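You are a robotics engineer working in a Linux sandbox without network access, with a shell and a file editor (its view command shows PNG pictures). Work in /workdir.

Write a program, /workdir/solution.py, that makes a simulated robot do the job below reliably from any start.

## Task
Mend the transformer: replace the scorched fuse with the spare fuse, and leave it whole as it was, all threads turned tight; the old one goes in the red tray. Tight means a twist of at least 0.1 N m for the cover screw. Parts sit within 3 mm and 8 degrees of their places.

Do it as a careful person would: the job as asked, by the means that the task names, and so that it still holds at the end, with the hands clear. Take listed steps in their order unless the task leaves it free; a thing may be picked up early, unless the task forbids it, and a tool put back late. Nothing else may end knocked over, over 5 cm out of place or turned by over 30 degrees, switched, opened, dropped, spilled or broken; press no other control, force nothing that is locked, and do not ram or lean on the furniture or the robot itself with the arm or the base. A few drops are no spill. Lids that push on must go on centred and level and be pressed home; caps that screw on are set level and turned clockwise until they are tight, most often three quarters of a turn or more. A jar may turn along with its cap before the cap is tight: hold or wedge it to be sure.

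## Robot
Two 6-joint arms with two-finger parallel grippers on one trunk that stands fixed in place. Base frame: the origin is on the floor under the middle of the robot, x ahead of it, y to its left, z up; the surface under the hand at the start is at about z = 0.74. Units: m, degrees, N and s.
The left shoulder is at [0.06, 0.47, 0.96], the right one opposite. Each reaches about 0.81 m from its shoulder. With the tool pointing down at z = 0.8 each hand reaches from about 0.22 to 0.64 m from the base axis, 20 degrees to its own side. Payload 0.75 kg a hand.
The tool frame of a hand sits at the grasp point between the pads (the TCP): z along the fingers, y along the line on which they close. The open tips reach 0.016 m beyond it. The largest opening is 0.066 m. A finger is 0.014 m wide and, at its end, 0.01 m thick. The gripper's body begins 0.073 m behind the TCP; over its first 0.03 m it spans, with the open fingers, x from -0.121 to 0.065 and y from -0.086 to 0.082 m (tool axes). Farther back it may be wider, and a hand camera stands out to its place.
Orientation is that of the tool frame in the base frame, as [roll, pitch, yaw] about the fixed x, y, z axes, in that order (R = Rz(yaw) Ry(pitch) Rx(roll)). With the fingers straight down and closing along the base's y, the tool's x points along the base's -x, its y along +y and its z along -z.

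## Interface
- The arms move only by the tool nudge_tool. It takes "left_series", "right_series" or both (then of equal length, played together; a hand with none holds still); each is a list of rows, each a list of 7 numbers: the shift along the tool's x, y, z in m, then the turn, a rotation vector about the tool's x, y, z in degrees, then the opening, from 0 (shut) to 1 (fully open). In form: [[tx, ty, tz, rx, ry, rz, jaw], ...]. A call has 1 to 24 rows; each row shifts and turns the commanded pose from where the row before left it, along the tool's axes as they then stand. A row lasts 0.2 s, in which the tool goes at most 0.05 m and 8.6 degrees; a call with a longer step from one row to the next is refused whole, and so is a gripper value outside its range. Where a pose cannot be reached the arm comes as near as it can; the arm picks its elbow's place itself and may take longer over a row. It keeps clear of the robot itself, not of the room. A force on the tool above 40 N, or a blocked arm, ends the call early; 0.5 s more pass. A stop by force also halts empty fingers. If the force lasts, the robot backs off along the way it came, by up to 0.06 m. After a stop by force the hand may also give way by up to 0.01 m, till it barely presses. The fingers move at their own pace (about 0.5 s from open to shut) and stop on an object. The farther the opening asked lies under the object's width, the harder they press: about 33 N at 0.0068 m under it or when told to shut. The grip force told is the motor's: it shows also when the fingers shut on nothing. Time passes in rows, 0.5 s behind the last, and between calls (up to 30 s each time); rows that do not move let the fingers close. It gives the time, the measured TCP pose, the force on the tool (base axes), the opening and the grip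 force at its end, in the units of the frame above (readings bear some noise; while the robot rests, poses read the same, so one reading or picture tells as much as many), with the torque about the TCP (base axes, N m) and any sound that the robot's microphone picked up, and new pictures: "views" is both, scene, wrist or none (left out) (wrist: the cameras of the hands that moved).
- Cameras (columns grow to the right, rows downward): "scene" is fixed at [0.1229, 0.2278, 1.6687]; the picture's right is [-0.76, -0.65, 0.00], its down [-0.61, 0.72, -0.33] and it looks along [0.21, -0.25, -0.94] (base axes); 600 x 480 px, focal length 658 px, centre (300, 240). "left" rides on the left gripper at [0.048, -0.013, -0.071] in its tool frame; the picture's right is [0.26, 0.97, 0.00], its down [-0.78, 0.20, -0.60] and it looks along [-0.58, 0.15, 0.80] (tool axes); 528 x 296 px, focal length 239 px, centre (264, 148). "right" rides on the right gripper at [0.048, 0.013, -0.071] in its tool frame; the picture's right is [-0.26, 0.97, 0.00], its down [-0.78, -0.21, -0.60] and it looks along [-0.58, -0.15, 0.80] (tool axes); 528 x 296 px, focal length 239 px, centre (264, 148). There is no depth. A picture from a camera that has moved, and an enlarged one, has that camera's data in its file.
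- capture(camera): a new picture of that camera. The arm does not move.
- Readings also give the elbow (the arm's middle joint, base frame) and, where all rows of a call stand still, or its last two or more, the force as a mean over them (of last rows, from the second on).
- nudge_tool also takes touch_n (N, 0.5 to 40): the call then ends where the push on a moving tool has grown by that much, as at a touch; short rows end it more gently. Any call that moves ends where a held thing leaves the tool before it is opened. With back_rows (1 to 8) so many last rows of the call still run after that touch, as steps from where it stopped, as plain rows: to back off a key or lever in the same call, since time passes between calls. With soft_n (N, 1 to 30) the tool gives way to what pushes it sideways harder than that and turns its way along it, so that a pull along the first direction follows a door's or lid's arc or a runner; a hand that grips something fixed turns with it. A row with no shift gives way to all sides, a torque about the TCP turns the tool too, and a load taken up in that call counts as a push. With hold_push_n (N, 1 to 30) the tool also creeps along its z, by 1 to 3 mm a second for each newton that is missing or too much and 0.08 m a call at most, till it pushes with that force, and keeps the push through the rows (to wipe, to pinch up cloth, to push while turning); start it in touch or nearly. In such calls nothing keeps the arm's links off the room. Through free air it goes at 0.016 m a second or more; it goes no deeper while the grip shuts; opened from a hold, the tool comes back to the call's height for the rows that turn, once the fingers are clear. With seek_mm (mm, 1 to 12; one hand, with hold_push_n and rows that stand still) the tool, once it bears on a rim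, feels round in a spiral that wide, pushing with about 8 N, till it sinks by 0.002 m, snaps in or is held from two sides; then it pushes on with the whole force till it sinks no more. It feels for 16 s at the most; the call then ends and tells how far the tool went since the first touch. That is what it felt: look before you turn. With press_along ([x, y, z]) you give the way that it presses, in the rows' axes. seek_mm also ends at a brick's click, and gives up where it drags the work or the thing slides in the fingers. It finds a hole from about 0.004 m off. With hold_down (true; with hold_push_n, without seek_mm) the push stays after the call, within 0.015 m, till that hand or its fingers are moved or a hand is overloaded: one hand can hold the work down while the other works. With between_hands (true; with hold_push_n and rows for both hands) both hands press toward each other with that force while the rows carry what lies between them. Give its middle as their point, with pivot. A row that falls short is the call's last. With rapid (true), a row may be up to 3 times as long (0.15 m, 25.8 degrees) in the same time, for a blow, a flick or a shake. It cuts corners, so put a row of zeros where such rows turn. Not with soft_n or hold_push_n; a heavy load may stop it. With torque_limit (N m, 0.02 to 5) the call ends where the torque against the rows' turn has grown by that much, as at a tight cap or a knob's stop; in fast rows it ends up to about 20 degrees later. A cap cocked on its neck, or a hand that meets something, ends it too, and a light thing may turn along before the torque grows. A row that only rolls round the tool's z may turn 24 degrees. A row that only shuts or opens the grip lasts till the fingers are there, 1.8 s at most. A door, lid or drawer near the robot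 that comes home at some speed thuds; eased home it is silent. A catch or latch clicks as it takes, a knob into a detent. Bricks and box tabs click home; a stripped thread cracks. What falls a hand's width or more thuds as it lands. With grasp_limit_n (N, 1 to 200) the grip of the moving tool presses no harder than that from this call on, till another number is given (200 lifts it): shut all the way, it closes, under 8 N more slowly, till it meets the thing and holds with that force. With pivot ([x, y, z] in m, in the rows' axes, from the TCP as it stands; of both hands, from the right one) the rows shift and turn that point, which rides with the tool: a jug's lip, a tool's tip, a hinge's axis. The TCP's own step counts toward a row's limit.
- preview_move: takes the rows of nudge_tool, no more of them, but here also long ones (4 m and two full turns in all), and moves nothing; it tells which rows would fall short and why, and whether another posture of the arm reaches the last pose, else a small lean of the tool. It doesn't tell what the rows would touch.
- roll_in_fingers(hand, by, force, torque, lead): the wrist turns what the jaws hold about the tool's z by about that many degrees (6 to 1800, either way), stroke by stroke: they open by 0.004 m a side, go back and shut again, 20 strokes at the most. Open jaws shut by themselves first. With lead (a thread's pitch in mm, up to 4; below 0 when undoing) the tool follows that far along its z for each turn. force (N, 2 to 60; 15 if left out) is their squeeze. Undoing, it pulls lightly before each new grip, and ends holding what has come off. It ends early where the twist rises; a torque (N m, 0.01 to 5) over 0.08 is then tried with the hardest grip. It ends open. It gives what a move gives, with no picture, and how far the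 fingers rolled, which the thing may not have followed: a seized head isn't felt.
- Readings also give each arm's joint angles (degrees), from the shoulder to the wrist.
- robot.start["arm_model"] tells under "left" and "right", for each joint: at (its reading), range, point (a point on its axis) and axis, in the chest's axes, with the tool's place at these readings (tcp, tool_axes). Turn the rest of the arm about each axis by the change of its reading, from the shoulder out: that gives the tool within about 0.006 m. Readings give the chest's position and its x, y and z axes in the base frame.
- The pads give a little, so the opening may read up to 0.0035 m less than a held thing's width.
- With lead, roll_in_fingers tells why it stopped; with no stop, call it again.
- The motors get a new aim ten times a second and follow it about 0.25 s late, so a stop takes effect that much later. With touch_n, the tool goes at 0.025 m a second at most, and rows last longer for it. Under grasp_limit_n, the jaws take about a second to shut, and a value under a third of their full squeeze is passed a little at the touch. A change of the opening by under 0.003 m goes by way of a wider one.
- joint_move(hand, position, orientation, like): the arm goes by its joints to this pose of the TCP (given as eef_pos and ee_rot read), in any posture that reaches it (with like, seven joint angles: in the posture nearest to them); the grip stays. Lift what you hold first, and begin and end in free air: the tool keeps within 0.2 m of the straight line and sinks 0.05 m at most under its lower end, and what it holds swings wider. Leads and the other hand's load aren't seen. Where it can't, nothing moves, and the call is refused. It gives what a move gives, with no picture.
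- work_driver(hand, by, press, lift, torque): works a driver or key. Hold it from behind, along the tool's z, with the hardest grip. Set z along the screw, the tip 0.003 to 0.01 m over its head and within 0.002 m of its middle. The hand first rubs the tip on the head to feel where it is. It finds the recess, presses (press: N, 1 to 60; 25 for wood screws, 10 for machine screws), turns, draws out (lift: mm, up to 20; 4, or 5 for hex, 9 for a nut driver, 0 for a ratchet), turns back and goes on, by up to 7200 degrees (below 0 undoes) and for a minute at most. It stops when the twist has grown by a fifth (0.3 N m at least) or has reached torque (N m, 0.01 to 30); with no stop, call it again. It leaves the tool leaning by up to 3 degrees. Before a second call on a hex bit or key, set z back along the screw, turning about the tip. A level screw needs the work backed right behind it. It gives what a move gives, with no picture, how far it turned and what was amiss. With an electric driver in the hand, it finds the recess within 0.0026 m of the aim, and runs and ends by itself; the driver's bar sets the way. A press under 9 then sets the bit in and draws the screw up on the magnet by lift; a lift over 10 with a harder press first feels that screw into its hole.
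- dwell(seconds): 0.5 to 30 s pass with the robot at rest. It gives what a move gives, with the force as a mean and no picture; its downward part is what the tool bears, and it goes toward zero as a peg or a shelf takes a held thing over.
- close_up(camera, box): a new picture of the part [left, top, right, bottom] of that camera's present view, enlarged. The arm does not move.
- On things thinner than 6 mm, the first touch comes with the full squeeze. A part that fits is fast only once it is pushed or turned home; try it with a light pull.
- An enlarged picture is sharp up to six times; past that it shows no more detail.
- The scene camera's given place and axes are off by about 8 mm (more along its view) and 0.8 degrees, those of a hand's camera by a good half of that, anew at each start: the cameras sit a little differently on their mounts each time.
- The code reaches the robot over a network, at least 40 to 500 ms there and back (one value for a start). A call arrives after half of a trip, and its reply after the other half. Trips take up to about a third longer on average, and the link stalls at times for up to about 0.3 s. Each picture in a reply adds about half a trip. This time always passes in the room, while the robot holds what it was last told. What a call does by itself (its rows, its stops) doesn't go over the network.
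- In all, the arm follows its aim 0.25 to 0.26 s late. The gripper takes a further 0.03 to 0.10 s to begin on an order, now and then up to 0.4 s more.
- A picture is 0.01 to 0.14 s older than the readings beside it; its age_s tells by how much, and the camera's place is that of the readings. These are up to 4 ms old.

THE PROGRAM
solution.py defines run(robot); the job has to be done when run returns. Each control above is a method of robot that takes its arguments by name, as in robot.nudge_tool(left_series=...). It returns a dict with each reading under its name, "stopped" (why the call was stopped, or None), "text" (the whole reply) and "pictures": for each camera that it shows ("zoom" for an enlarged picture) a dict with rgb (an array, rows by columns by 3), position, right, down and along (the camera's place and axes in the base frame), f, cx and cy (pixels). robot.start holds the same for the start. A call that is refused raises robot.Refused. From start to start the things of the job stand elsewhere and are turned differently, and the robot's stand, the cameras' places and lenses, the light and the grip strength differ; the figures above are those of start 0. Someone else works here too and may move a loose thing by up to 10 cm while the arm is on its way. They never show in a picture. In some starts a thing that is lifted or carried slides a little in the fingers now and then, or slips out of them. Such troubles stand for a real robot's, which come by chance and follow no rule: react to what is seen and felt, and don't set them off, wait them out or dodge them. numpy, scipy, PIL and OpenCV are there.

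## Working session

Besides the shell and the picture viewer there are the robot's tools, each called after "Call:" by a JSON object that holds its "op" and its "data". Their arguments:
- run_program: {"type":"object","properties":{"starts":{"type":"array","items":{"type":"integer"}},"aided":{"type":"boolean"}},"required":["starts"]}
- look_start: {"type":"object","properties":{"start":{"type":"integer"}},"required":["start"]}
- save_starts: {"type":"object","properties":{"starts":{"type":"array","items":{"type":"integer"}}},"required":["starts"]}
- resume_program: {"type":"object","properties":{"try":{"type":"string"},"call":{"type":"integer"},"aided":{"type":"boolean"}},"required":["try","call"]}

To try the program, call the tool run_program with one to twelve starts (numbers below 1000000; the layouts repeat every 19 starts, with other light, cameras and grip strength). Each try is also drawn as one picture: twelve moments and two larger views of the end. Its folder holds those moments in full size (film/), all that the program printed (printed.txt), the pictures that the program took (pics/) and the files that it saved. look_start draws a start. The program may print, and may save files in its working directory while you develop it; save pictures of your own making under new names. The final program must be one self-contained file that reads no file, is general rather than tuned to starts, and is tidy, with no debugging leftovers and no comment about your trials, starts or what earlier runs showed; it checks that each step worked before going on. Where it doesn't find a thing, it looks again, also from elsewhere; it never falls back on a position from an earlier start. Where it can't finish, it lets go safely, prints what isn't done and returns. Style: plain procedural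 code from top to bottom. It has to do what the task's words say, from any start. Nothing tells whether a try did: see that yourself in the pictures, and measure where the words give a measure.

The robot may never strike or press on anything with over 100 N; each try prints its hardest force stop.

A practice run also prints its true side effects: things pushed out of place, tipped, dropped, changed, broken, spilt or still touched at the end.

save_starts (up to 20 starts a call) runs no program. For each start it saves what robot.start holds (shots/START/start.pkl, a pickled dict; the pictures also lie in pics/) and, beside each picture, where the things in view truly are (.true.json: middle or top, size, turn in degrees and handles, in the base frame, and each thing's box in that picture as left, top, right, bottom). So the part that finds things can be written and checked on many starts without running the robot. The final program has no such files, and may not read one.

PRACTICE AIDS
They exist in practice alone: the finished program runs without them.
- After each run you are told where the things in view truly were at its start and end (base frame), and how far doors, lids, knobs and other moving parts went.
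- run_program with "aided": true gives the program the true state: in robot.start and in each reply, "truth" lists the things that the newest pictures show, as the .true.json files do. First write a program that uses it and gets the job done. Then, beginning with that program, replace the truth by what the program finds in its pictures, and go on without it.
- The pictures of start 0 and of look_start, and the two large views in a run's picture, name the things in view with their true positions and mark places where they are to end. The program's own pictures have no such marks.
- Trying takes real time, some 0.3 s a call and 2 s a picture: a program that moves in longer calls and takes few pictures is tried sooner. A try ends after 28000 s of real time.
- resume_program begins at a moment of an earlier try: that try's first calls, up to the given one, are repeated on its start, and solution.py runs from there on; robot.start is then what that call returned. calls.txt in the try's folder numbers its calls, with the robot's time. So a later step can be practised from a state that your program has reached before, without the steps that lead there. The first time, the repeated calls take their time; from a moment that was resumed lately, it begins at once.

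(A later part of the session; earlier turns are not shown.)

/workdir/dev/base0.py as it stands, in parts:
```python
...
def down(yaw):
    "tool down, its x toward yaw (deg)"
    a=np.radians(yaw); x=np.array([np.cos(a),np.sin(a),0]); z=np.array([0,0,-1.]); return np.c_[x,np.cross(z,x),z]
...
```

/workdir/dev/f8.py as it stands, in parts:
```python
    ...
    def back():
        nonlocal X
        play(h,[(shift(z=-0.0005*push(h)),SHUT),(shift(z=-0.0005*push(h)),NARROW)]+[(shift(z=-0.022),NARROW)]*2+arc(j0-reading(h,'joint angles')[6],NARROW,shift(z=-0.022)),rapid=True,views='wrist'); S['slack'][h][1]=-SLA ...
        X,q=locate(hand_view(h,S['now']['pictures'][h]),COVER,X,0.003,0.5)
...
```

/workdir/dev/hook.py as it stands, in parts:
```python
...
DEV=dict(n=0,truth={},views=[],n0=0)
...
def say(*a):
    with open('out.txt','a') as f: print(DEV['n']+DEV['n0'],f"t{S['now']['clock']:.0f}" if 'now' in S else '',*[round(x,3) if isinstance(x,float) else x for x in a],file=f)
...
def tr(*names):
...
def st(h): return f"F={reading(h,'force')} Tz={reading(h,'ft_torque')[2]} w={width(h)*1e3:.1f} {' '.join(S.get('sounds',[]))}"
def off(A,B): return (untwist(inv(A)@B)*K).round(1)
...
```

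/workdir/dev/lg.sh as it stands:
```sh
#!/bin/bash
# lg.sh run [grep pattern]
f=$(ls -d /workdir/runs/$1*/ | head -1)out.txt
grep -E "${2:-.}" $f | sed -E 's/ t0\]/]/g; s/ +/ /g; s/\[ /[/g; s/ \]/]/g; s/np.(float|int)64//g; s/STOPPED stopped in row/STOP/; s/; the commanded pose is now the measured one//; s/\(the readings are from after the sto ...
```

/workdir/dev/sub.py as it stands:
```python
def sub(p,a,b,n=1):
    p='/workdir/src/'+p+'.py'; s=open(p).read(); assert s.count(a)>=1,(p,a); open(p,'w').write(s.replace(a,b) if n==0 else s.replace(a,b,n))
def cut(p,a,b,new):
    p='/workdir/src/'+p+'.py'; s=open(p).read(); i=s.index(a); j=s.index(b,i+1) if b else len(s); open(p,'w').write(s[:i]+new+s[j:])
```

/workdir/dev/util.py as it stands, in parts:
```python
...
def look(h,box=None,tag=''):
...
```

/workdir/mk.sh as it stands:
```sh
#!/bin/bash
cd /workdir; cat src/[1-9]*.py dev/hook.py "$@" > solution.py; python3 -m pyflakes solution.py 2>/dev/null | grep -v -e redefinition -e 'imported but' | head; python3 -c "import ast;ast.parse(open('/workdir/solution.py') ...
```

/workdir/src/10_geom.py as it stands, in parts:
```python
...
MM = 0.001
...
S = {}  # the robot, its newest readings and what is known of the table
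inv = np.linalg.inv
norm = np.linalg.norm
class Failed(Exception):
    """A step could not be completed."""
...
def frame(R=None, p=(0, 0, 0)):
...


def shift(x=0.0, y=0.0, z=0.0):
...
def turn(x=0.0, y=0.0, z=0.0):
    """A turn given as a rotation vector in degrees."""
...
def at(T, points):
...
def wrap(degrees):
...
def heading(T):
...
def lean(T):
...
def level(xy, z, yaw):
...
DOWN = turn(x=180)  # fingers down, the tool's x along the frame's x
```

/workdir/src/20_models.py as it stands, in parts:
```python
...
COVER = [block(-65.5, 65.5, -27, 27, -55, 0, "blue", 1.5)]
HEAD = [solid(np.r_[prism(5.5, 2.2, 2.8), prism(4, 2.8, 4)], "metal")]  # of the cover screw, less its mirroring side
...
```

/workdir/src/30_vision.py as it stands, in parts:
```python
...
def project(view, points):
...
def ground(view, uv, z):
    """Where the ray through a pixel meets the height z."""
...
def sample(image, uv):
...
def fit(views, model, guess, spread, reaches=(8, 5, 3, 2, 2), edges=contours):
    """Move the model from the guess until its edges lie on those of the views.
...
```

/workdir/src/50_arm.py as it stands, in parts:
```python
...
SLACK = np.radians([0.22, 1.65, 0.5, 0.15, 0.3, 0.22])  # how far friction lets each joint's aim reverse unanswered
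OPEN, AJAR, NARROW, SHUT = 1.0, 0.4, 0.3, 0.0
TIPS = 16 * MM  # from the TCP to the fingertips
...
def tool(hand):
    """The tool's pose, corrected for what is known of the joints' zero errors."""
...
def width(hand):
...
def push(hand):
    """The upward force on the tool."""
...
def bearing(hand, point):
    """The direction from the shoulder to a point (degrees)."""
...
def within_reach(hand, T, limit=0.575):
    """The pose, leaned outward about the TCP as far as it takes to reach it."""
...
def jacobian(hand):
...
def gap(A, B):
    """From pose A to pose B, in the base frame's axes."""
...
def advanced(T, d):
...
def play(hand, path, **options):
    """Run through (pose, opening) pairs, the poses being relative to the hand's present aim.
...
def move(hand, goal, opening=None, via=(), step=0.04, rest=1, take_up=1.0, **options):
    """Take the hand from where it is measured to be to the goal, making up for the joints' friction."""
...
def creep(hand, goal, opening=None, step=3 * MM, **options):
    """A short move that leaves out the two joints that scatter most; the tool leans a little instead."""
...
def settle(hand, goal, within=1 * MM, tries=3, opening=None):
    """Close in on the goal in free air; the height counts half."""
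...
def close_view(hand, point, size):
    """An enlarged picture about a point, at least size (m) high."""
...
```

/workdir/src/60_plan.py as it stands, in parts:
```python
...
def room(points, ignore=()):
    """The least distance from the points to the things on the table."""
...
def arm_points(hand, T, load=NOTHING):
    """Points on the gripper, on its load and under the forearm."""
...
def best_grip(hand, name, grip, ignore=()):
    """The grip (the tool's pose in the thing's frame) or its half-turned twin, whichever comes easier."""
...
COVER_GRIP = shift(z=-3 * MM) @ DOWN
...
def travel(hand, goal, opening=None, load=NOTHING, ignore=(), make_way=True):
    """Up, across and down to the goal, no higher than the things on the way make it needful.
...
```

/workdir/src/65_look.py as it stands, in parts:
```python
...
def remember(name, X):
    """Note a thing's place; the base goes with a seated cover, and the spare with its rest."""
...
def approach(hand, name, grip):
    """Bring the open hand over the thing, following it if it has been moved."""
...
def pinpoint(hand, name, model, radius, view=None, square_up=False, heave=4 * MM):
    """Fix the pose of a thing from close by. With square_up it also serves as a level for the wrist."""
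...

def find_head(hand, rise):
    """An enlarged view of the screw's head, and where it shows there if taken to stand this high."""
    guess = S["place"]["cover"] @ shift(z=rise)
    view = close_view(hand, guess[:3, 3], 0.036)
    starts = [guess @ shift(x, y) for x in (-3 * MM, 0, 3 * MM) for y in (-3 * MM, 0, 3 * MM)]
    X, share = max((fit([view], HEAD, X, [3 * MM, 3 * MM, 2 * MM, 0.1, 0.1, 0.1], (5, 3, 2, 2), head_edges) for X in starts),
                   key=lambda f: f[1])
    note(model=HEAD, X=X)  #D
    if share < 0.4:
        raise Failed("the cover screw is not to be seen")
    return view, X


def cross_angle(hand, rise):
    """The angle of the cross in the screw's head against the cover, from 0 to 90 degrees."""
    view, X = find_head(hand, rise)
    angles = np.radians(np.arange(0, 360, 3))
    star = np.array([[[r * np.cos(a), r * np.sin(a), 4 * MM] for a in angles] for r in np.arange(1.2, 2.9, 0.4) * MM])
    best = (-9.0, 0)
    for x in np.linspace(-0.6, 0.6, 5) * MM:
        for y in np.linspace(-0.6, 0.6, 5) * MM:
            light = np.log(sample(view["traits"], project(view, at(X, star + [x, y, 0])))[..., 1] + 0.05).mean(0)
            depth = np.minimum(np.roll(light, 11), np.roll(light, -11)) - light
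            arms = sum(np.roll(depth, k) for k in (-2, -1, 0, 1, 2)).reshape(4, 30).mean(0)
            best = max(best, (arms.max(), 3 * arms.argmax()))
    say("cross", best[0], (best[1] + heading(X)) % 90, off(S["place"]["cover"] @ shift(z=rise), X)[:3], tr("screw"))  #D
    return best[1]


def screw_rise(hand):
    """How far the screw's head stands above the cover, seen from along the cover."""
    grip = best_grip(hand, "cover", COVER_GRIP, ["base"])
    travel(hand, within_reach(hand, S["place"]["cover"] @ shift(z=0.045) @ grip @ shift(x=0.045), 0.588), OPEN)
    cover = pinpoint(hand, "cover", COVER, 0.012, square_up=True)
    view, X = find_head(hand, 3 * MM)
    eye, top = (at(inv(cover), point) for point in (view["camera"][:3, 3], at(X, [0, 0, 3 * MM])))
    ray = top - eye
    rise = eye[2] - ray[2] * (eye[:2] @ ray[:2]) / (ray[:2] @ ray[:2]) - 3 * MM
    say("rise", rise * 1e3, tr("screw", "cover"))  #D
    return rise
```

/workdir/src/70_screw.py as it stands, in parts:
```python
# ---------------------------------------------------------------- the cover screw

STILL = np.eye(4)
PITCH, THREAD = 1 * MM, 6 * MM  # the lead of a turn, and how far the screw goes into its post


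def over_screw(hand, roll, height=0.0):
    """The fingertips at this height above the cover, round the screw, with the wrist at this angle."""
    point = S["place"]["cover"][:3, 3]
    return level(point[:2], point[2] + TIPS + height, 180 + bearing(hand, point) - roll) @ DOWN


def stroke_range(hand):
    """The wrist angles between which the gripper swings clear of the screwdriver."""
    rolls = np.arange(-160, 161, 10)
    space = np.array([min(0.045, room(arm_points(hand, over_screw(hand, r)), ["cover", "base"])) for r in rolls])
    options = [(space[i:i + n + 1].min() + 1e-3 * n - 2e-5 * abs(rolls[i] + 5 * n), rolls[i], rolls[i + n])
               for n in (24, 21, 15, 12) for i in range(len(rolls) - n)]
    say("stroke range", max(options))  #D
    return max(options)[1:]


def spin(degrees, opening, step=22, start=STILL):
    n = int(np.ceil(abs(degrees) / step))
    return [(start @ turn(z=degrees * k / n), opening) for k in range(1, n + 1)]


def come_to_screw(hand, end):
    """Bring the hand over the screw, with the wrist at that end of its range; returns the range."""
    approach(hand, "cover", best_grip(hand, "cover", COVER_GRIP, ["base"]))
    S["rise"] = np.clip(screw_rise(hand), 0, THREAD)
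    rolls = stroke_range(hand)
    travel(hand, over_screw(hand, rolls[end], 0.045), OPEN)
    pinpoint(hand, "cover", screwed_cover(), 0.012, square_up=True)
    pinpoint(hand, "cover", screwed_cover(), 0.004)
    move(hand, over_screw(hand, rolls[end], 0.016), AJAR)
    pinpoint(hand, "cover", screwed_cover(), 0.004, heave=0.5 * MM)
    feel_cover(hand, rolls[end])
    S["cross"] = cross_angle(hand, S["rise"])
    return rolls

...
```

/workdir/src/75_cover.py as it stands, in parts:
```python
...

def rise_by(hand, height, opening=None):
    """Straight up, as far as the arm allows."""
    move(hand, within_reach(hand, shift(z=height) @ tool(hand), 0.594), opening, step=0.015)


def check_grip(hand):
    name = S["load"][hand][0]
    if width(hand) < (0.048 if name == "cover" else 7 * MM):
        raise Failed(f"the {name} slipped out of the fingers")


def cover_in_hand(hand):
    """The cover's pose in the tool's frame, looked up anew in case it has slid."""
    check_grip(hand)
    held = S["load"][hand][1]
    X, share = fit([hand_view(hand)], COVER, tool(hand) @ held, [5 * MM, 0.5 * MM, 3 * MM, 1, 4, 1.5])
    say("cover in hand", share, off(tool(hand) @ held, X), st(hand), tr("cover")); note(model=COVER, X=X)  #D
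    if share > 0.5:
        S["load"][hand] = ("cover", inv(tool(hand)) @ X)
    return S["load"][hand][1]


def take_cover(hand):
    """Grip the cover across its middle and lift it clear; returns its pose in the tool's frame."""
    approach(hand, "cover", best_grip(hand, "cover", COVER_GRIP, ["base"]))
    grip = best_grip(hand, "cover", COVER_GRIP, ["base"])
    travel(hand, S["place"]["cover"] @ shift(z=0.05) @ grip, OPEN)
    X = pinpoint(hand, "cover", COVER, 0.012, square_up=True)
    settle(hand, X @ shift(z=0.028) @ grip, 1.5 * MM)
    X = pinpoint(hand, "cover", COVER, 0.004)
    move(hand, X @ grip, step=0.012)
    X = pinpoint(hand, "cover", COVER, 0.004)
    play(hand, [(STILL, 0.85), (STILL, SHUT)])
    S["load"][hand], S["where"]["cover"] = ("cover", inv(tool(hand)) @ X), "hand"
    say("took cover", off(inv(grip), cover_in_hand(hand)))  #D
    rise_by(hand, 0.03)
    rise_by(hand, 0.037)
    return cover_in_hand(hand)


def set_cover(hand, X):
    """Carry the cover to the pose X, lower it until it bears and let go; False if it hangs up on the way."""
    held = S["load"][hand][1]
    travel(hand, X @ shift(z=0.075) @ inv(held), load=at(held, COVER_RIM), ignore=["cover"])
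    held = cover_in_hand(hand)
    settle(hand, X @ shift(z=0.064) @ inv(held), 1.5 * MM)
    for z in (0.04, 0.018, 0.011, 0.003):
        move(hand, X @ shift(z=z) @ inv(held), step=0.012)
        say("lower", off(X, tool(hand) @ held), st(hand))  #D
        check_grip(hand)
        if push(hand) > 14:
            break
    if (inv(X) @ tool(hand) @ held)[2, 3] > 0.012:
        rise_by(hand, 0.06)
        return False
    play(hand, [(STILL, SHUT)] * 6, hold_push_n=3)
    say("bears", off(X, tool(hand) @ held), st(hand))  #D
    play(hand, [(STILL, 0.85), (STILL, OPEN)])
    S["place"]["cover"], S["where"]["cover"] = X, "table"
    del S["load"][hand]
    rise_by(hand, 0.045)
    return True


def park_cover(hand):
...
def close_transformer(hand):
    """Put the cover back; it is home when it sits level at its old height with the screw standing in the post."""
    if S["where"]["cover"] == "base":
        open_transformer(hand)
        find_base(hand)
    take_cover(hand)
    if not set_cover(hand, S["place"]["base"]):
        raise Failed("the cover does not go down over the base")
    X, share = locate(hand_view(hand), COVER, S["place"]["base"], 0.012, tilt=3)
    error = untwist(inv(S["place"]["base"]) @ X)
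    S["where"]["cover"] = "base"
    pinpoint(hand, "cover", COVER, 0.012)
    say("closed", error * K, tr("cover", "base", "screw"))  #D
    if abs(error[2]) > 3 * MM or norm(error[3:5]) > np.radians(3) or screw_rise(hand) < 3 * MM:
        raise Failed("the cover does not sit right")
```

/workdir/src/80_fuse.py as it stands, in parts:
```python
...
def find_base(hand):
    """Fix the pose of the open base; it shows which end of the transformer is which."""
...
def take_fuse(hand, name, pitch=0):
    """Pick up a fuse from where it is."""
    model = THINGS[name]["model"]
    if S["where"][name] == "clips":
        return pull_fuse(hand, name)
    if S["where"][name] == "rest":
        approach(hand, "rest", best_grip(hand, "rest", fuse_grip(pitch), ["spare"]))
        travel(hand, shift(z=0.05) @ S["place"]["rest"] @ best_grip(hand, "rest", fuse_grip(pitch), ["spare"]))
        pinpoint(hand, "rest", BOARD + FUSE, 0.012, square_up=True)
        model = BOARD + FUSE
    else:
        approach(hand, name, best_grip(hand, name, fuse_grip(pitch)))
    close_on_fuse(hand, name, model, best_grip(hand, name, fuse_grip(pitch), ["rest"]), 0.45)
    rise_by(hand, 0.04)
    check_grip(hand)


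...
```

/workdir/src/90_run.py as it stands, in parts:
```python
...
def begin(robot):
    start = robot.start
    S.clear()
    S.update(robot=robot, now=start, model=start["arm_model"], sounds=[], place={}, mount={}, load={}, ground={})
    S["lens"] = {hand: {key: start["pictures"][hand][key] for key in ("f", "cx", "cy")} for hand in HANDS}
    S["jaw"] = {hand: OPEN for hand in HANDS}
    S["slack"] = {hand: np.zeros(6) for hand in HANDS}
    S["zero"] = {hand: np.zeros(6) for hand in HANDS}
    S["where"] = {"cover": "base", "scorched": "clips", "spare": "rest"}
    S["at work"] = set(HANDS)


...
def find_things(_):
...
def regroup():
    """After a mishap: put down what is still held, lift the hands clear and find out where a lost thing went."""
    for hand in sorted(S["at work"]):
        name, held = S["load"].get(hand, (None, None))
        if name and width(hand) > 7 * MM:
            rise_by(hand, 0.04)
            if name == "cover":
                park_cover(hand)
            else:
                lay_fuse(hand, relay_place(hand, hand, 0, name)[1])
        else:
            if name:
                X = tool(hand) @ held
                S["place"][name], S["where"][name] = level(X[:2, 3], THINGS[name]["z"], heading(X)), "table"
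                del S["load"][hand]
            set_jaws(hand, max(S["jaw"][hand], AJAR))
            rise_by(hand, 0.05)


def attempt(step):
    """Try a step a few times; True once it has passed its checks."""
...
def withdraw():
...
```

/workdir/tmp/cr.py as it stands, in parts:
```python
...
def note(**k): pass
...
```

```bash
cd /workdir; python3 - <<'E'
exec(open('/workdir/dev/sub.py').read())
cut('65_look','def find_head',None,'''def find_head(hand, rise):
    """An enlarged view of the screw's head, its pose there, and how far it lies from the cover's middle
    if taken to stand this high. A screw that is out of its thread may lean."""
    cover, loose = S["place"]["cover"], rise > 4 * MM
    view = close_view(hand, at(cover, [0, 0, rise]), 0.036)
    grid = np.arange(-6, 7, 3) * MM
    spread = [3 * MM, 3 * MM, 2 * MM, *[8 if loose else 0.1] * 2, 0.1]
    fits = [fit([view], HEAD, cover @ shift(x, y, rise), spread, (5, 3, 2, 2), head_edges)
            for x in grid for y in grid if np.hypot(x, y) < (7 if loose else 5) * MM]
    X, share = max(fits, key=lambda f: f[1])
    note(model=HEAD, X=X)  #D
    if share < 0.4:
        raise Failed("the cover screw is not to be seen")
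    head = ground(view, project(view, at(X, [0, 0, 3 * MM])), cover[2, 3] + rise + 3 * MM)
    return view, X, at(inv(cover), head)[:2]


def cross_angle(view, X):
    """The angle of the cross in the screw's head against the cover, from 0 to 90 degrees."""
    angles = np.radians(np.arange(0, 360, 3))
    star = np.array([[[r * np.cos(a), r * np.sin(a), 4 * MM] for a in angles] for r in np.arange(1.2, 2.9, 0.4) * MM])
    best = (-9.0, 0)
    for x in np.linspace(-0.6, 0.6, 5) * MM:
        for y in np.linspace(-0.6, 0.6, 5) * MM:
            light = np.log(sample(view["traits"], project(view, at(X, star + [x, y, 0])))[..., 1] + 0.05).mean(0)
            depth = np.minimum(np.roll(light, 11), np.roll(light, -11)) - light
            arms = sum(np.roll(depth, k) for k in (-2, -1, 0, 1, 2)).reshape(4, 30).mean(0)
            best = max(best, (arms.max(), 3 * arms.argmax()))
    return best[1]


def inspect_screw(hand, rise):
    """Look at the screw from along the cover. Returns how high its head stands if it is upright,
    and how far it leans out if it stands as high as expected."""
    grip = best_grip(hand, "cover", COVER_GRIP, ["base"])
    travel(hand, within_reach(hand, S["place"]["cover"] @ shift(z=0.045) @ grip @ shift(x=0.045), 0.588), OPEN)
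    cover = pinpoint(hand, "cover", COVER, 0.012, square_up=True)
    view, _, offset = find_head(hand, rise + 0.8 * MM)
    ray = np.r_[offset, rise + 3.8 * MM] - at(inv(cover), view["camera"][:3, 3])
    height = rise - ray[2] * (offset @ ray[:2]) / (ray[:2] @ ray[:2])
    say("inspect", height * 1e3, offset * 1e3, tr("screw", "cover"))  #D
    return height, offset


''')
open('/workdir/src/70_screw.py','w').write('''# ---------------------------------------------------------------- the cover screw

STILL = np.eye(4)
PITCH, THREAD = 1 * MM, 6 * MM  # the lead of a turn, and how far the screw goes into its post
UPRIGHT = np.zeros(2)


def over_screw(hand, roll, height=0.0):
    """The fingertips at this height above the cover, round the screw, with the wrist at this angle."""
    point = S["place"]["cover"][:3, 3]
    return level(point[:2], point[2] + TIPS + height, 180 + bearing(hand, point) - roll) @ DOWN


def stroke_range(hand):
    """The wrist angles between which the gripper swings clear of the screwdriver."""
    rolls = np.arange(-160, 161, 10)
    space = np.array([min(0.045, room(arm_points(hand, over_screw(hand, r)), ["cover", "base"])) for r in rolls])
    options = [(space[i:i + n + 1].min() + 1e-3 * n - 2e-5 * abs(rolls[i] + 5 * n), rolls[i], rolls[i + n])
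               for n in (24, 21, 15, 12) for i in range(len(rolls) - n)]
    say("stroke range", max(options))  #D
    return max(options)[1:]


def spin(degrees, opening, step=22, start=STILL):
    n = int(np.ceil(abs(degrees) / step))
    return [(start @ turn(z=degrees * k / n), opening) for k in range(1, n + 1)]


def sight_screw(hand, leaning=UPRIGHT):
    """Place the cover's middle by the screw's head, and note the angle of its cross.
    Returns how far the head has moved against the cover since the last look."""
    cover = pinpoint(hand, "cover", COVER, 0.006, heave=0.01 * MM)
    view, X, offset = find_head(hand, S["rise"])
    remember("cover", cover @ shift(*offset - leaning))
    before, S["offset"], S["cross"] = S.get("offset", offset), offset, cross_angle(view, X)
    say("sight", offset * 1e3, S["cross"], tr("screw"))  #D
    return norm(offset - before)


def come_to_screw(hand, roll, opening=AJAR, leaning=UPRIGHT):
    """Bring the hand over the screw and set the open fingertips on the cover, since touch tells its height best."""
    travel(hand, over_screw(hand, roll, 0.045), OPEN)
    pinpoint(hand, "cover", COVER, 0.012, square_up=True, heave=1 * MM)
    move(hand, over_screw(hand, roll, 0.02), opening)
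    sight_screw(hand, leaning)
    move(hand, over_screw(hand, roll, 5 * MM), step=0.01)
    play(hand, [(STILL, opening)] * 9, hold_push_n=2)
    error = tool(hand)[2, 3] - over_screw(hand, roll)[2, 3]
    say("feel", error * 1e3, st(hand))  #D
    remember("cover", shift(z=np.clip(error, -5 * MM, 5 * MM)) @ S["place"]["cover"])
    play(hand, [(shift(z=-0.014), opening), (shift(z=-0.028), opening)])
    S["slack"][hand][1] = -SLACK[1] / 2
    sight_screw(hand, leaning)


def grip_head(hand, roll):
    """Lower the fingertips round the head to just above the cover and shut them; False if they miss."""
    goal = over_screw(hand, roll, 1 * MM + max(0.0, S["rise"] - 2 * MM) / 3)
    settle(hand, shift(z=9 * MM) @ goal, 2 * MM, 2)
    for k in range(4):
        creep(hand, goal, take_up=1.0 if k == 0 else 0.5)
        miss = -gap(tool(hand), goal)
        say("land", off(goal, tool(hand))[:3], st(hand))  #D
        if norm(miss[:2]) < (1.2 if S["rise"] > 5 * MM else 2) * MM and (miss[2] < 0.5 * MM or push(hand) > 9):
            break
    if norm(miss[:2]) > 4 * MM or miss[2] > 2.5 * MM:
        return False
    play(hand, [(STILL, 0.3), (STILL, 0.2), (STILL, SHUT)])
    return 7.5 * MM < width(hand) < 13 * MM


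def wrench(hand, roll, degrees, step=22, **options):
    """Turn the screw once by the wrist (clockwise above 0), let go and wind back. Returns how far the
    fingers turned with the head between them, and whether the twist stopped them."""
    gripped = grip_head(hand, roll)
    before, stopped, turned = heading(tool(hand)), None, 0.0
    if gripped:
        stopped = play(hand, [(STILL, SHUT)] * 2 + spin(degrees, SHUT, step), hold_push_n=5, **options)
        turned = degrees / 2 + wrap(before - heading(tool(hand)) - degrees / 2)
    held = gripped and width(hand) > 7.5 * MM
    say("stroke", gripped, turned, st(hand), tr("screw", "base"))  #D
    eased, lifted = shift(z=-0.5 * MM * max(0.0, push(hand))), shift(z=-0.028)
    play(hand, [(eased, S["jaw"][hand]), (eased, AJAR), (eased, AJAR), (lifted, AJAR)] + spin(-turned, AJAR, start=lifted))
    S["slack"][hand][1] = -SLACK[1] / 2
    return turned * held, held and "torque" in (stopped or "")


def stroke(hand, roll, degrees, step=22, **options):
    """One turn of the wrist and a look at what it did. Returns how far the fingers turned,
    how far the screw's cross stayed behind them, and whether the twist stopped them."""
    cross, rise = S["cross"], S["rise"]
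    turned, felt = wrench(hand, roll, degrees, step, **options)
    S["tipped"] = sight_screw(hand) > 3 * MM and rise > 4 * MM
    lag = abs(wrap(4 * (cross - S["cross"] - turned))) / 4
    if S["tipped"]:
        S["rise"] = THREAD
    elif lag < 20:
        S["rise"] = np.clip(rise - turned / 360 * PITCH, 0, THREAD)
    say("lag", lag, "rise", S["rise"] * 1e3, "TIPPED" * bool(S["tipped"]))  #D
    return abs(turned), lag, felt


def loosen_screw(hand):
    """Undo the screw until it is out of its thread; it stays standing in the cover's hole."""
    approach(hand, "cover", best_grip(hand, "cover", COVER_GRIP, ["base"]))
    height, _ = inspect_screw(hand, S["rise"])
    S["rise"] = min(height, THREAD) if height > 2 * MM else 0.0
    low, high = stroke_range(hand)
    come_to_screw(hand, high)
    left = max(THREAD - S["rise"], 2 * MM) / PITCH * 360 + 400
    for _ in range(5000 // (high - low)):
        turned, lag, _ = stroke(hand, high, low - high)
        left -= turned * (lag < 20)
        if left < 0 or S["tipped"]:
            break
    height, offset = inspect_screw(hand, THREAD)
    if height < THREAD - 1.5 * MM and not (S["tipped"] and norm(offset) > 2.5 * MM):
        raise Failed("the cover screw does not come loose")
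    S["rise"] = THREAD


def right_screw(hand):
    """A loose screw may have tipped over in its hole: close the fingers along its lean to stand it up."""
    for _ in range(5):
        _, offset = inspect_screw(hand, THREAD)
        if norm(offset) < 2.5 * MM:
            return
        low, high = stroke_range(hand)
        across = heading(S["place"]["cover"]) + np.degrees(np.arctan2(offset[1], offset[0])) + 90
        roll = low - 10 + (heading(over_screw(hand, low - 10)) - across) % 180
        if roll > high - 20:
            roll = high - 20 if roll - high + 20 < low + 170 - roll else low - 10
        come_to_screw(hand, roll, 0.5, offset)
        wrench(hand, roll, min(high - roll, 150))
    raise Failed("the cover screw does not stand up")


def tighten_screw(hand):
    """Run the screw in until a twist beyond the one asked for is felt, it turns no more and its head is down."""
    approach(hand, "cover", best_grip(hand, "cover", COVER_GRIP, ["base"]))
    if S["rise"] == THREAD:
        right_screw(hand)
    low, high = stroke_range(hand)
    come_to_screw(hand, low)
    running, felt = True, False
    for _ in range(32):
        if running and S["rise"] > 1.2 * MM:
            turned, lag, _ = stroke(hand, low, high - low)
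            running = S["rise"] > 3 * MM or (turned > 0 and lag < 20)
        elif not felt:
            felt = stroke(hand, low, 120, step=5.5, torque_limit=0.13)[2]
        else:
            turned, lag, _ = stroke(hand, low, 45, step=4)
            if turned > 40 and lag > 30:
                break
            felt = turned < 40 or lag > 8
        if S["tipped"]:
            raise Failed("the cover screw has tipped over")
    else:
        raise Failed("the cover screw does not get tight")
    S["rise"] = np.clip(inspect_screw(hand, 0.0)[0], 0, THREAD)
    if S["rise"] > 2 * MM:
        raise Failed("the cover screw sticks before it is down")


''')
sub('90_run','mount={}, load={}, ground={})','mount={}, load={}, ground={}, rise=0.0)')
sub('75_cover','''def rise_by''','''CLAMP = 0.66  # the full squeeze on the cover, yet too wide to catch the screw should the cover slip


def rise_by''')
sub('75_cover','(STILL, 0.85), (STILL, SHUT)])','(STILL, 0.85), (STILL, CLAMP)])')
sub('75_cover','''    rise_by(hand, 0.03)
''','''    rise_by(hand, 0.03)
    check_grip(hand)
''')
cut('75_cover','    for z in (0.04, 0.018','    S["place"]["cover"], S["where"]["cover"] = X','''
    def height():
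        check_grip(hand)
        say("lower", off(X, tool(hand) @ held)[:3], st(hand))  #D
        return (inv(X) @ tool(hand) @ held)[2, 3]

    for z in (0.045, 0.028, 0.015):
        stopped = move(hand, X @ shift(z=z) @ inv(held), step=0.005, touch_n=20)
        if height() > z + 5 * MM and stopped:
            return False
    creep(hand, X @ shift(z=0.011) @ inv(held), step=1.5 * MM)
    height()  #D
    play(hand, [(STILL, CLAMP)] * 10, hold_push_n=4)
    if height() > 4 * MM:
        play(hand, [(STILL, CLAMP)] * 4, hold_push_n=6, seek_mm=7)
        say("seek", S["now"]["text"][:300].replace("\\n", " | "), tr("cover", "base"))  #D
        if height() > 4 * MM:
            return False
    play(hand, [(STILL, CLAMP)] * 4, hold_push_n=1)
    play(hand, [(STILL, 0.85), (STILL, OPEN)])
''')
sub('75_cover','''    if abs(error[2]) > 3 * MM or norm(error[3:5]) > np.radians(3) or screw_rise(hand) < 3 * MM:''','''    if abs(error[2]) > 3 * MM or norm(error[3:5]) > np.radians(3):''')
sub('75_cover','''it is home when it sits level at its old height with the screw standing in the post.''','''it is home when it sits level at its old height.''')
sub('90_run','''            rise_by(hand, 0.04)
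            if name == "cover":''','''            rise_by(hand, 0.04)
            if name == "cover":''')
sub('90_run','if name and width(hand) > 7 * MM:','if name and gripping(hand):')
sub('75_cover','''def check_grip(hand):
    name = S["load"][hand][0]
    if width(hand) < (0.048 if name == "cover" else 7 * MM):
        raise Failed(f"the {name} slipped out of the fingers")
''','''def gripping(hand):
    return width(hand) > (0.048 if S["load"][hand][0] == "cover" else 7 * MM)


def check_grip(hand):
    if not gripping(hand):
        raise Failed(f"the {S['load'][hand][0]} slipped out of the fingers")
''')
E
cat > dev/g3.py <<'E'
@spied
def run(robot):
    begin(robot); find_things(None); hand=S['hand']; attempt(loosen_screw)
    rng=np.random.default_rng(int(S['now']['clock']*10))
    try:
      for k in range(5):
        take_cover(hand); rise_by(hand,0.01); say('lifted',tr('base'))
        X=S['place']['base']; a=rng.uniform(0,6.3); r=(1.5,3,4.5)[k%3]*MM; o=r*np.array([np.cos(a),np.sin(a)])
        say('CYCLE',o*1e3)
        if not set_cover(hand,X@shift(*o)):
            say('HUNG'); rise_by(hand,0.06); park_cover(hand); find_base(hand); take_cover(hand); set_cover(hand,S['place']['base'])
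        S['where']['cover']='base'; pinpoint(hand,'cover',COVER,0.012); S['rise']=THREAD
        n=DEV['n']; right_screw(hand)
        if DEV['n']-n>6:
            low,high=stroke_range(hand); come_to_screw(hand,high); stroke(hand,high,low-high); stroke(hand,high,low-high)
    except Failed as e: say('FAILED',e)
    withdraw()
E
./mk.sh dev/g3.py
```

```text
(no output)
```

Call:
{"op": "run_program", "data": {"starts": [4,19], "aided": true}}

```text
start 4: the program ran to its end; ended at 321 s after 178 calls; force stops 0; side effects: none; picture: runs/033_start4/film.png
truly, at the start (base frame, m): transformer base middle [0.333, -0.075, 0.768], turned -119.0 degrees; blue transformer cover middle [0.34, -0.063, 0.772], turned -119.0 degrees; spare fuse middle [0.277, 0.166, 0.764], turned -92.0 degrees; cover screw middle [0.34, -0.063, 0.796], turned -119.0 degrees; red tray top [0.44, 0.13, 0.744], turned -90.0 degrees; wooden fuse rest middle [0.277, 0.148, 0.751], turned -92.0 degrees; orange screwdriver middle [0.452, -0.318, 0.85], turned -123.0 degrees; red tray middle [0.44, 0.13, 0.752], turned -90.0 degrees; wooden tool stand middle [0.455, -0.314, 0.773], turned -117.0 degrees
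truly, at the end (base frame, m): transformer base middle [0.312, -0.096, 0.768], turned -124.0 degrees; blue transformer cover middle [0.425, -0.12, 0.767], turned -122.0 degrees; spare fuse middle [0.277, 0.166, 0.764], turned -92.0 degrees; cover screw middle [0.426, -0.121, 0.791], turned -20.0 degrees; scorched fuse middle [0.299, -0.115, 0.772], turned -124.0 degrees; red tray top [0.44, 0.13, 0.744], turned -90.0 degrees; orange screwdriver middle [0.452, -0.318, 0.85], turned -123.0 degrees; wooden tool stand middle [0.455, -0.314, 0.773], turned -117.0 degrees; wooden fuse rest middle [0.277, 0.148, 0.751], turned -92.0 degrees; red tray middle [0.44, 0.13, 0.752], turned -90.0 degrees
truly, parts that move: brown mailer right inner wall turns from 90 (shut) to 0 (open) degrees: 0 at the start, 0 to 0 on the way, 0 at the end; brown mailer right wall top turns from 90 (shut) to 0 (open) degrees: 0 at the start, 0 to 0 on the way, 0 at the end

start 19: the program ran to its end; ended at 334 s after 190 calls; force stops 0; side effects: none; picture: runs/033_start19/film.png
truly, at the start (base frame, m): transformer base middle [0.259, -0.012, 0.768], turned -103.0 degrees; blue transformer cover middle [0.262, 0.002, 0.772], turned -103.0 degrees; spare fuse middle [0.212, 0.216, 0.764], turned -86.0 degrees; cover screw middle [0.262, 0.002, 0.796], turned -103.0 degrees; red tray top [0.369, -0.012, 0.744], turned 95.0 degrees; orange screwdriver middle [0.416, -0.214, 0.85], turned -70.0 degrees; wooden tool stand middle [0.414, -0.21, 0.773], turned -65.0 degrees; red tray middle [0.369, -0.012, 0.752], turned 95.0 degrees; wooden fuse rest middle [0.214, 0.198, 0.751], turned -86.0 degrees; transformer leaflet middle [0.616, 0.048, 0.873], turned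 -91.0 degrees
truly, at the end (base frame, m): transformer base middle [0.261, -0.019, 0.768], turned -101.0 degrees; blue transformer cover middle [0.264, -0.005, 0.772], turned -101.0 degrees; spare fuse middle [0.212, 0.216, 0.764], turned -86.0 degrees; cover screw middle [0.262, -0.003, 0.802], turned -93.0 degrees; red tray top [0.369, -0.012, 0.744], turned 95.0 degrees; orange screwdriver middle [0.416, -0.214, 0.85], turned -70.0 degrees; wooden fuse rest middle [0.214, 0.198, 0.751], turned -86.0 degrees; wooden tool stand middle [0.414, -0.21, 0.773], turned -65.0 degrees
```

```bash
cd /workdir; for r in 033_start4 033_start19; do dev/lg.sh $r 'feel|sight' 40 | head -14 | cut -d' ' -f3-6 | tr '\n' ' '; echo; dev/lg.sh $r 'CYCLE|HUNG|FAILED|inspect|seek|TIPPED|TROUBLE|lower' 260 | awk '/lower/{l=$4" "$5" "$6; p=l2; l2=l; next} {if(l2!=""){print "  low",p,l2; l2=""}; print}' | sed -E 's/\[(cover|screw) \[[^,]*,[^,]*, ([^]]*)\] y-?[0-9]+ ?(t[0-9]+)?\]/\1 z\2 \3/g'; echo; done
```

```text
sight [.89 -1.1] 87 feel 1.099 F=[-.7, -1.3, sight [1.89 -.59] 0 sight [1.2 -1.64] 51 sight [1.86 -.57] 21 sight [-.39 -1.64] 84 sight [1.12 -1.76] 45 sight [2.06 -1.09] 6 sight [1.24 -1.] 69 sight [2.24 -.96] 36 sight [1.36 -1.15] 6 sight [1.51 -1.31] 66 sight [2.65 -1.37] 36 sight [1.49 -1.44] 3 
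20 t36 inspect -1.622 [-1.22 .12] screw z.796  cover z.772 
116 t199 inspect 7.73 [1.59 -.4] screw z.802  cover z.772 
130 t213 CYCLE [.84 1.24]
  low [-.1 -.6 10.3] [-.1 -.4 7.4]
139 t242 seek clock: 242.2 | left_eef_pos: [.2495, .3622, 1.0581] | left_ee_rot: [-179.2, 1.8, 150.1] | left_force: [-.2, -.4, -.5] | left_mean force: [.03, -.06, .06] | left_ft_torque: [-.02, .04, -.02] | left_gripper_width: .066 | left_grasp_force: .1 | left
  low  [-3.8 -.2 5.9]
139 t242 HUNG
  low [-.1 -.2 11.4] [2.1 -.4 -.1]
178 t321 FAILED cannot find the base

sight [-.46 -.21] 0 feel .714 F=[-.8, 2.3, sight [.68 .08] 0 sight [.12 .21] 60 sight [.77 .45] 30 sight [.74 .47] 81 sight [.79 .45] 48 sight [.77 .44] 18 sight [.45 .69] 78 sight [.49 .48] 48 sight [-.11 .33] 18 sight [.82 .4] 78 sight [-.05 -1.08] 45 sight [.63 -.46] 81 
20 t40 inspect .238 [-.13 -.58] screw z.796  cover z.772 
129 t244 inspect 6.3 [-.14 -.92] screw z.802  cover z.772 
143 t259 CYCLE [.56 1.39]
  low [1. .9 9.7] [-.2 -1.2 .5]
158 t279 inspect 10.874 [-3.74 -3.89] screw z.802 t36 cover z.772 
178 t314 inspect -1.049 [5.54 2.92] screw z.802 t35 cover z.772 
187 t328 FAILED the cover is not where it was
```

```bash
cd /workdir; dev/lg.sh 033_start4 'took|in hand|lifted|recognise base|locate|base \[' 170 | awk '$1>=112' | grep -v stroke | head -22;  sed -n '/seek/p' runs/033_start4/out.txt | cut -c330-; dev/lg.sh 033_start19 '.' 170 | awk '$1>=141' | grep -v -e travel -e range| head -44
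```

```text
112 t193 locate .731 [-1.9 1.2 -. -.7 . .]
115 t199 locate 1.0 [-2. .8 -2.9 .1 1.4 -1.2]
120 t204 locate 1.0 [1.3 -1.1 .4 -.4 .4 -.1]
122 t205 locate 1.0 [.3 -.6 -. -.1 .1 -.1]
124 t207 locate .944 [.8 -.5 .2 .1 .3 -.2]
126 t208 cover in hand .875 [.4 .2 .4 .4 .4 -.1] F=[-2.8, -4.9, 4.2] Tz=0.0 w=53.8 [cover [.33, -.067, .773] y-122]
126 t208 took cover [-.4 -.1 .4 .2 .8 -.5]
129 t212 cover in hand .865 [-.6 -. .2 .4 -.2 .2] F=[1.0, 2.1, -7.8] Tz=-.01 w=53.8 [cover [.331, -.068, .837] y-122 t1]
130 t213 lifted [base [.323, -.079, .768] y-122]
132 t214 cover in hand .884 [-.2 -. . . -. .] F=[-1.8, -4.0, .5] Tz=-.05 w=53.8 [cover [.332, -.066, .847] y-122 t1]
139 t242 seek clock: 242.2 | left_eef_pos: [.2495, .3622, 1.0581] | left_ee_rot: [-179.2, 1.8, 150.1] | left_force: [-.2, -.4, -.5] | left_mean force: [.03, -.06, .06] | 
142 t255 cover in hand .901 [-.3 . -5.7 -.6 1.3 .1] F=[1.3, .4, 2.6] Tz=0.01 w=53.7 [cover [.421, -.121, .835] y-122 t1]
153 t272 locate 1.0 [1.8 .5 -.5 .1 . .3]
153 t272 parked [cover [.425, -.12, .767] y-122] [base [.312, -.096, .768] y-124] [screw [.426, -.121, .791] y-20]
155 t274 locate .29 [-13.9 1.7 -1.5 .2 -.1 -3.5]
155 t274 locate .15 [-10.3 16.7 .2 -.4 .6 -4.6]
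167 t293 recognise base [(0.02), (0.02), (0.01), (0.01), (0.0), (0.0)] [.16 -.3 .8]
178 t321 recognise base [(0.11), (0.03), (0.02), (0.02), (0.01), (0.01)] [.32 -.07 .79]
] [cover [0.329, -0.069, 0.773] y-123 t1] [base [0.322, -0.081, 0.768] y-123 t0]
142 t258 cover in hand .991 [-.2 -. .2 .1 -.2 -.] F=[.0, -2.5, -7.3] Tz=0.0 w=53.8 [cover [.264, -.003, .836] y-101]
143 t259 lifted [base [.261, -.019, .768] y-101]
143 t259 CYCLE [.56 1.39]
145 t261 cover in hand 1.0 [.1 -. -. . .1 -.] F=[-1.1, .9, 1.2] Tz=0.0 w=53.8 [cover [.263, -.005, .849] y-101]
147 t264 lower [-.9 1. 44.7] F=[.0, 1.0, 2.9] Tz=-.01 w=53.8 
148 t266 lower [-.3 .1 29.5] F=[.9, -3.1, 2.5] Tz=0.01 w=53.8 
149 t268 lower [-.4 .4 15.] F=[1.3, -3.5, 1.8] Tz=0.0 w=53.8 
150 t269 lower [1. .9 9.7] F=[-.2, 2.4, 2.0] Tz=0.05 w=53.8 
151 t272 lower [-.2 -1.2 .5] F=[2.8, -4.8, 8.3] Tz=-.06 w=53.8 
155 t277 locate 1.0 [-2. -1.2 -.4 -. .1 .1]
157 t279 locate 1.0 [1.6 -2.3 1.5 -.6 .9 .]
158 t279 inspect 10.874 [-3.74 -3.89] [screw [.265, -.007, .802] y29 t36] [cover [.263, -.005, .772] y-101]
160 t286 locate 1.0 [-.5 2.2 -.5 -.2 .1 .2]
162 t288 locate .98 [.7 -.3 . .2 -.1 -.2]
163 t288 sight [-5.65 -3.29] 30 [screw [.265, -.007, .802] y29 t36]
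165 t293 feel .928 F=[-.3, .4, 7.0] Tz=0.01 w=32.7 
167 t294 locate .696 [.5 .1 -. .1 . -.1]
168 t294 sight [-3.65 -2.61] 57 [screw [.264, -.007, .803] y34 t34]
171 t299 land [-1.4 1.5 1.2] F=[-2.6, 2.8, 3.3] Tz=-.04 w=32.9 
172 t301 land [.7 -. .8] F=[1.7, -3.6, -.9] Tz=0.0 w=32.9 
174 t305 stroke True 149.091 F=[.3, -.5, 10.1] Tz=0.06 w=9.5 [screw [.264, -.004, .803] y-91 t24] [base [.261, -.019, .768] y-101]
177 t314 locate .995 [.9 -4.8 -.4 .6 -.1 -.]
178 t314 inspect -1.049 [5.54 2.92] [screw [.263, -.003, .802] y-92 t35] [cover [.264, -.005, .772] y-101]
180 t320 locate .902 [-.5 1.9 -.7 -1.5 -. .]
182 t321 locate .647 [-. -. -. .2 -.1 .2]
183 t321 sight [4.99 2.28] 24 [screw [.263, -.003, .802] y-92 t35]
185 t326 feel .8 F=[2.9, -6.5, 6.6] Tz=-.08 w=32.7 
187 t328 locate .382 [14.5 -3.2 . . -.1 2.]
187 t328 FAILED the cover is not where it was
```

```bash
cd /workdir; python3 - <<'E'
exec(open('/workdir/dev/sub.py').read())
sub('75_cover','''def take_cover(hand):
    """Grip the cover across its middle and lift it clear; returns its pose in the tool's frame."""
''','''def grip_cover(hand):
    """Grip the cover across its middle."""
''')
sub('75_cover','''    rise_by(hand, 0.03)
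    check_grip''','''

def take_cover(hand):
    """Lift the cover clear; returns its pose in the tool's frame."""
    grip_cover(hand)
    rise_by(hand, 0.03)
    check_grip''')
sub('75_cover','''    say("took cover", off(inv(grip), cover_in_hand(hand)))  #D
''','''    cover_in_hand(hand)
''')
E
cat > dev/g4.py <<'E'
def sway(hand, X, pts):
    J=jacobian(hand); T=tool(hand); path=[]; rows=[0,1,5]; js=[3,4,5]
    for p in pts:
        d=np.r_[X[:2,:2]@p*MM,0]; path.append((inv(T)@advanced(T,J[:,js]@np.linalg.solve(J[np.ix_(rows,js)],d)),CLAMP))
    play(hand,path)
@spied
def run(robot):
    begin(robot); find_things(None); hand=S['hand']; attempt(loosen_screw)
    rng=np.random.default_rng(int(S['now']['clock']*10))
    grip_cover(hand); z0=(tool(hand)@S['load'][hand][1])[2,3]
    for k in range(28):
        mode='PCRQ'[k%4]; held=cover_in_hand(hand); X=tool(hand)@held; X=level(X[:2,3],z0,heading(X))
        for _ in range(3):
            creep(hand,X@shift(z=0.006)@inv(held),step=0.002)
            if abs(off(X,tool(hand)@held)[2]-6)<1.2: break
        a=rng.uniform(0,6.3); u=2.5*np.array([np.cos(a),np.sin(a)]); sway(hand,X,np.array([u/2,u,u]))
        if mode in 'CR':
            sway(hand,X,np.array([(0,2.2),(0,2.2),(0,0),(0,-2.2),(0,-2.2),(0,0),(0,.5),(2,0),(2,0),(0,0),(-2,0),(-2,0),(0,0),(.5,0),(0,0)]))
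        top=off(X,tool(hand)@held)[:3]
        if mode in 'PC': play(hand,[(STILL,CLAMP)]*8,hold_push_n=3)
        if mode=='R': creep(hand,shift(z=z0+0.0035-(tool(hand)@held)[2,3])@tool(hand),step=0.001)
        low=off(X,tool(hand)@held)[:3]
        if mode in 'PC': close_view(hand,X[:3,3],0.036)
        t1=DEV['truth']['cover screw']['tilt']
        play(hand,[(STILL,0.78),(STILL,0.83),(STILL,0.88),(STILL,0.92)])
        close_view(hand,X[:3,3],0.036)
        t=DEV['truth']
        say('cyc',mode,top,low,t1,t['cover screw']['tilt'],t['cover screw']['centre'][2],t['blue transformer cover']['centre'][2])
        S['place']['cover']=level((tool(hand)@held)[:2,3],z0,heading(X)); X=pinpoint(hand,'cover',COVER,0.004,heave=0.3*MM)
        move(hand,X@best_grip(hand,'cover',COVER_GRIP,['base']),step=0.003)
        play(hand,[(STILL,0.85),(STILL,CLAMP)]); S['load'][hand]=('cover',inv(tool(hand))@X)
    play(hand,[(STILL,0.85),(STILL,OPEN)]); rise_by(hand,0.05)
E
./mk.sh dev/g4.py
```

```text
(no output)
```

Call:
{"op": "run_program", "data": {"starts": [2,19], "aided": true}}

```text
start 2: the program ran to its end; ended at 738 s after 445 calls; force stops 0; side effects: none; picture: runs/034_start2/film.png
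truly, at the start (base frame, m): transformer base middle [0.3, -0.183, 0.768], turned -86.0 degrees; blue transformer cover middle [0.299, -0.169, 0.772], turned -86.0 degrees; spare fuse middle [0.225, 0.092, 0.764], turned -90.0 degrees; cover screw middle [0.299, -0.169, 0.796], turned -86.0 degrees; red tray top [0.357, -0.023, 0.744], turned -18.0 degrees; red tray middle [0.357, -0.023, 0.752], turned -18.0 degrees; orange screwdriver middle [0.432, -0.26, 0.85], turned -77.0 degrees; wooden fuse rest middle [0.225, 0.074, 0.751], turned -90.0 degrees; wooden tool stand middle [0.431, -0.255, 0.773], turned -71.0 degrees; transformer leaflet middle [0.662, -0.046, 0.873], turned -88.0 degrees
truly, at the end (base frame, m): transformer base middle [0.306, -0.188, 0.768], turned -86.0 degrees; blue transformer cover middle [0.306, -0.173, 0.772], turned -86.0 degrees; spare fuse middle [0.225, 0.092, 0.764], turned -90.0 degrees; cover screw middle [0.293, -0.182, 0.804], turned 41.0 degrees; red tray top [0.357, -0.023, 0.744], turned -18.0 degrees; orange screwdriver middle [0.432, -0.26, 0.85], turned -77.0 degrees; wooden tool stand middle [0.431, -0.255, 0.773], turned -71.0 degrees; red tray middle [0.357, -0.023, 0.752], turned -18.0 degrees; wooden fuse rest middle [0.225, 0.074, 0.751], turned -90.0 degrees; transformer leaflet middle [0.662, -0.046, 0.873], turned -88.0 degrees; cream cord switch middle [0.42, 0.6, 0.748], turned -20.0 degrees

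start 19: the program crashed; ended at 368 s after 214 calls; force stops 0; side effects: none; picture: runs/034_start19/film.png
truly, at the start (base frame, m): transformer base middle [0.259, -0.012, 0.768], turned -103.0 degrees; blue transformer cover middle [0.262, 0.002, 0.772], turned -103.0 degrees; spare fuse middle [0.212, 0.216, 0.764], turned -86.0 degrees; cover screw middle [0.262, 0.002, 0.796], turned -103.0 degrees; red tray top [0.369, -0.012, 0.744], turned 95.0 degrees; orange screwdriver middle [0.416, -0.214, 0.85], turned -70.0 degrees; wooden tool stand middle [0.414, -0.21, 0.773], turned -65.0 degrees; red tray middle [0.369, -0.012, 0.752], turned 95.0 degrees; wooden fuse rest middle [0.214, 0.198, 0.751], turned -86.0 degrees; transformer leaflet middle [0.616, 0.048, 0.873], turned -91.0 degrees
truly, at the end (base frame, m): transformer base middle [0.26, -0.017, 0.768], turned -102.0 degrees; blue transformer cover middle [0.262, -0.008, 0.777], turned -102.0 degrees; cover screw middle [0.262, -0.011, 0.805], turned 19.0 degrees; scorched fuse middle [0.255, -0.04, 0.772], turned -102.0 degrees; red tray top [0.369, -0.012, 0.744], turned 95.0 degrees; red tray middle [0.369, -0.012, 0.752], turned 95.0 degrees; wooden tool stand middle [0.414, -0.21, 0.773], turned -65.0 degrees; orange screwdriver middle [0.416, -0.214, 0.85], turned -70.0 degrees; transformer leaflet middle [0.616, 0.048, 0.873], turned -91.0 degrees
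Traceback (most recent call last):
  File "solution.py", line 1609, in g
    try: f(Spy(robot))
         ~^^^^^^^^^^^^
  File "solution.py", line 1640, in run
    S['place']['cover']=level((tool(hand)@held)[:2,3],z0,heading(X)); X=pinpoint(hand,'cover',COVER,0.004,heave=0.3*MM)
                                                                        ~~~~~~~~^^^^^^^^^^^^^^^^^^^^^^^^^^^^^^^^^^^^^^^
  File "solution.py", line 897, in pinpoint
    raise Failed(f"the {name} is not where it was")
<run_path>.Failed: the cover is not where it was
```

```bash
cd /workdir; for r in 034_start2 034_start19; do for m in P C R Q; do echo -n "$m: "; grep " cyc $m" runs/$r/out.txt | sed -E 's/.*cyc . \[ *([-.0-9]+) +([-.0-9]+) +([-.0-9]+) *\] \[ *([-.0-9]+) +([-.0-9]+) +([-.0-9]+) *\] ([0-9.]+) ([0-9.]+) 0([0-9.]+) 0([0-9.]+)/z\3:\7>\8(\10)/' | tr '\n' ' '; echo; done; done
```

```text
P: z7.:1>0(0.10) z7.7:64>76(-2.0) z4.6:76>76(-0.10) z6.5:60>59(0.20) z7.6:63>59(1.20) z6.5:64>67(-0.10) z7.2:79>81(0.50) 
C: z9.5:3>38(-0.40) z8.:76>76(1.40) z8.7:76>66(-3.0) z8.5:59>63(-1.40) z8.3:59>63(-1.0) z8.4:63>76(0.10) z8.1:81>82(-0.10) 
R: z7.3:67>66(0.40) z5.9:75>76(-1.50) z9.6:64>63(-0.40) z7.:63>68(-1.20) z5.9:62>63(-0.70) z6.:76>76(-0.20) z8.7:83>82(0.80) 
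Q: z6.8:66>63(-1.0) z6.:76>76(0.10) z7.7:63>56(1.20) z6.8:65>64(-1.10) z5.5:63>63(-0.0) z6.6:76>79(-1.20) z5.9:82>76(0.10) 
P: z5.6:5>0(-0.10) z7.5:3>0(0.60) 
C: z10.4:1>41(-2.80) z9.7:7>10(-2.0) 
R: z9.8:6>0(0.0) z8.3:1>26(1.30) 
Q: z7.4:1>0(-0.50) 
```

```bash
cd /workdir; cat > dev/g5.py <<'E'
@spied
def run(robot):
    begin(robot); find_things(None); hand=S['hand']; attempt(loosen_screw)
    rng=np.random.default_rng(int(S['now']['clock']*10))
    grip_cover(hand); held=cover_in_hand(hand); X=tool(hand)@held; X=level(X[:2,3],X[2,3],heading(X))
    for k in range(26):
        o=rng.uniform(-2.2,2.2,2)*MM; Y=X@shift(*o)
        move(hand,Y@shift(z=0.016)@inv(held),step=0.003)
        for _ in range(3):
            creep(hand,Y@shift(z=0.0115)@inv(held),step=0.001)
            if norm(off(Y,tool(hand)@held)[:2])<0.6: break
        e0=off(X,tool(hand)@held)[:3]; h=cover_in_hand(hand); S['load'][hand]=('cover',held)
        a=close_view(hand,at(tool(hand)@held,[0,0,0.004]),0.024)['n']
        creep(hand,Y@shift(z=0.0062)@inv(held),step=0.001)
        b=close_view(hand,at(tool(hand)@held,[0,0,0.004]),0.024)['n']; t=DEV['truth']
        note(peck=(a,b),held=held,h=h,e0=e0,e1=off(X,tool(hand)@held),screw=t['cover screw'],cover=t['blue transformer cover'],base=t['transformer base'])
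    rise_by(hand,0.06); park_cover(hand)
E
./mk.sh dev/g5.py
```

```text
(no output)
```

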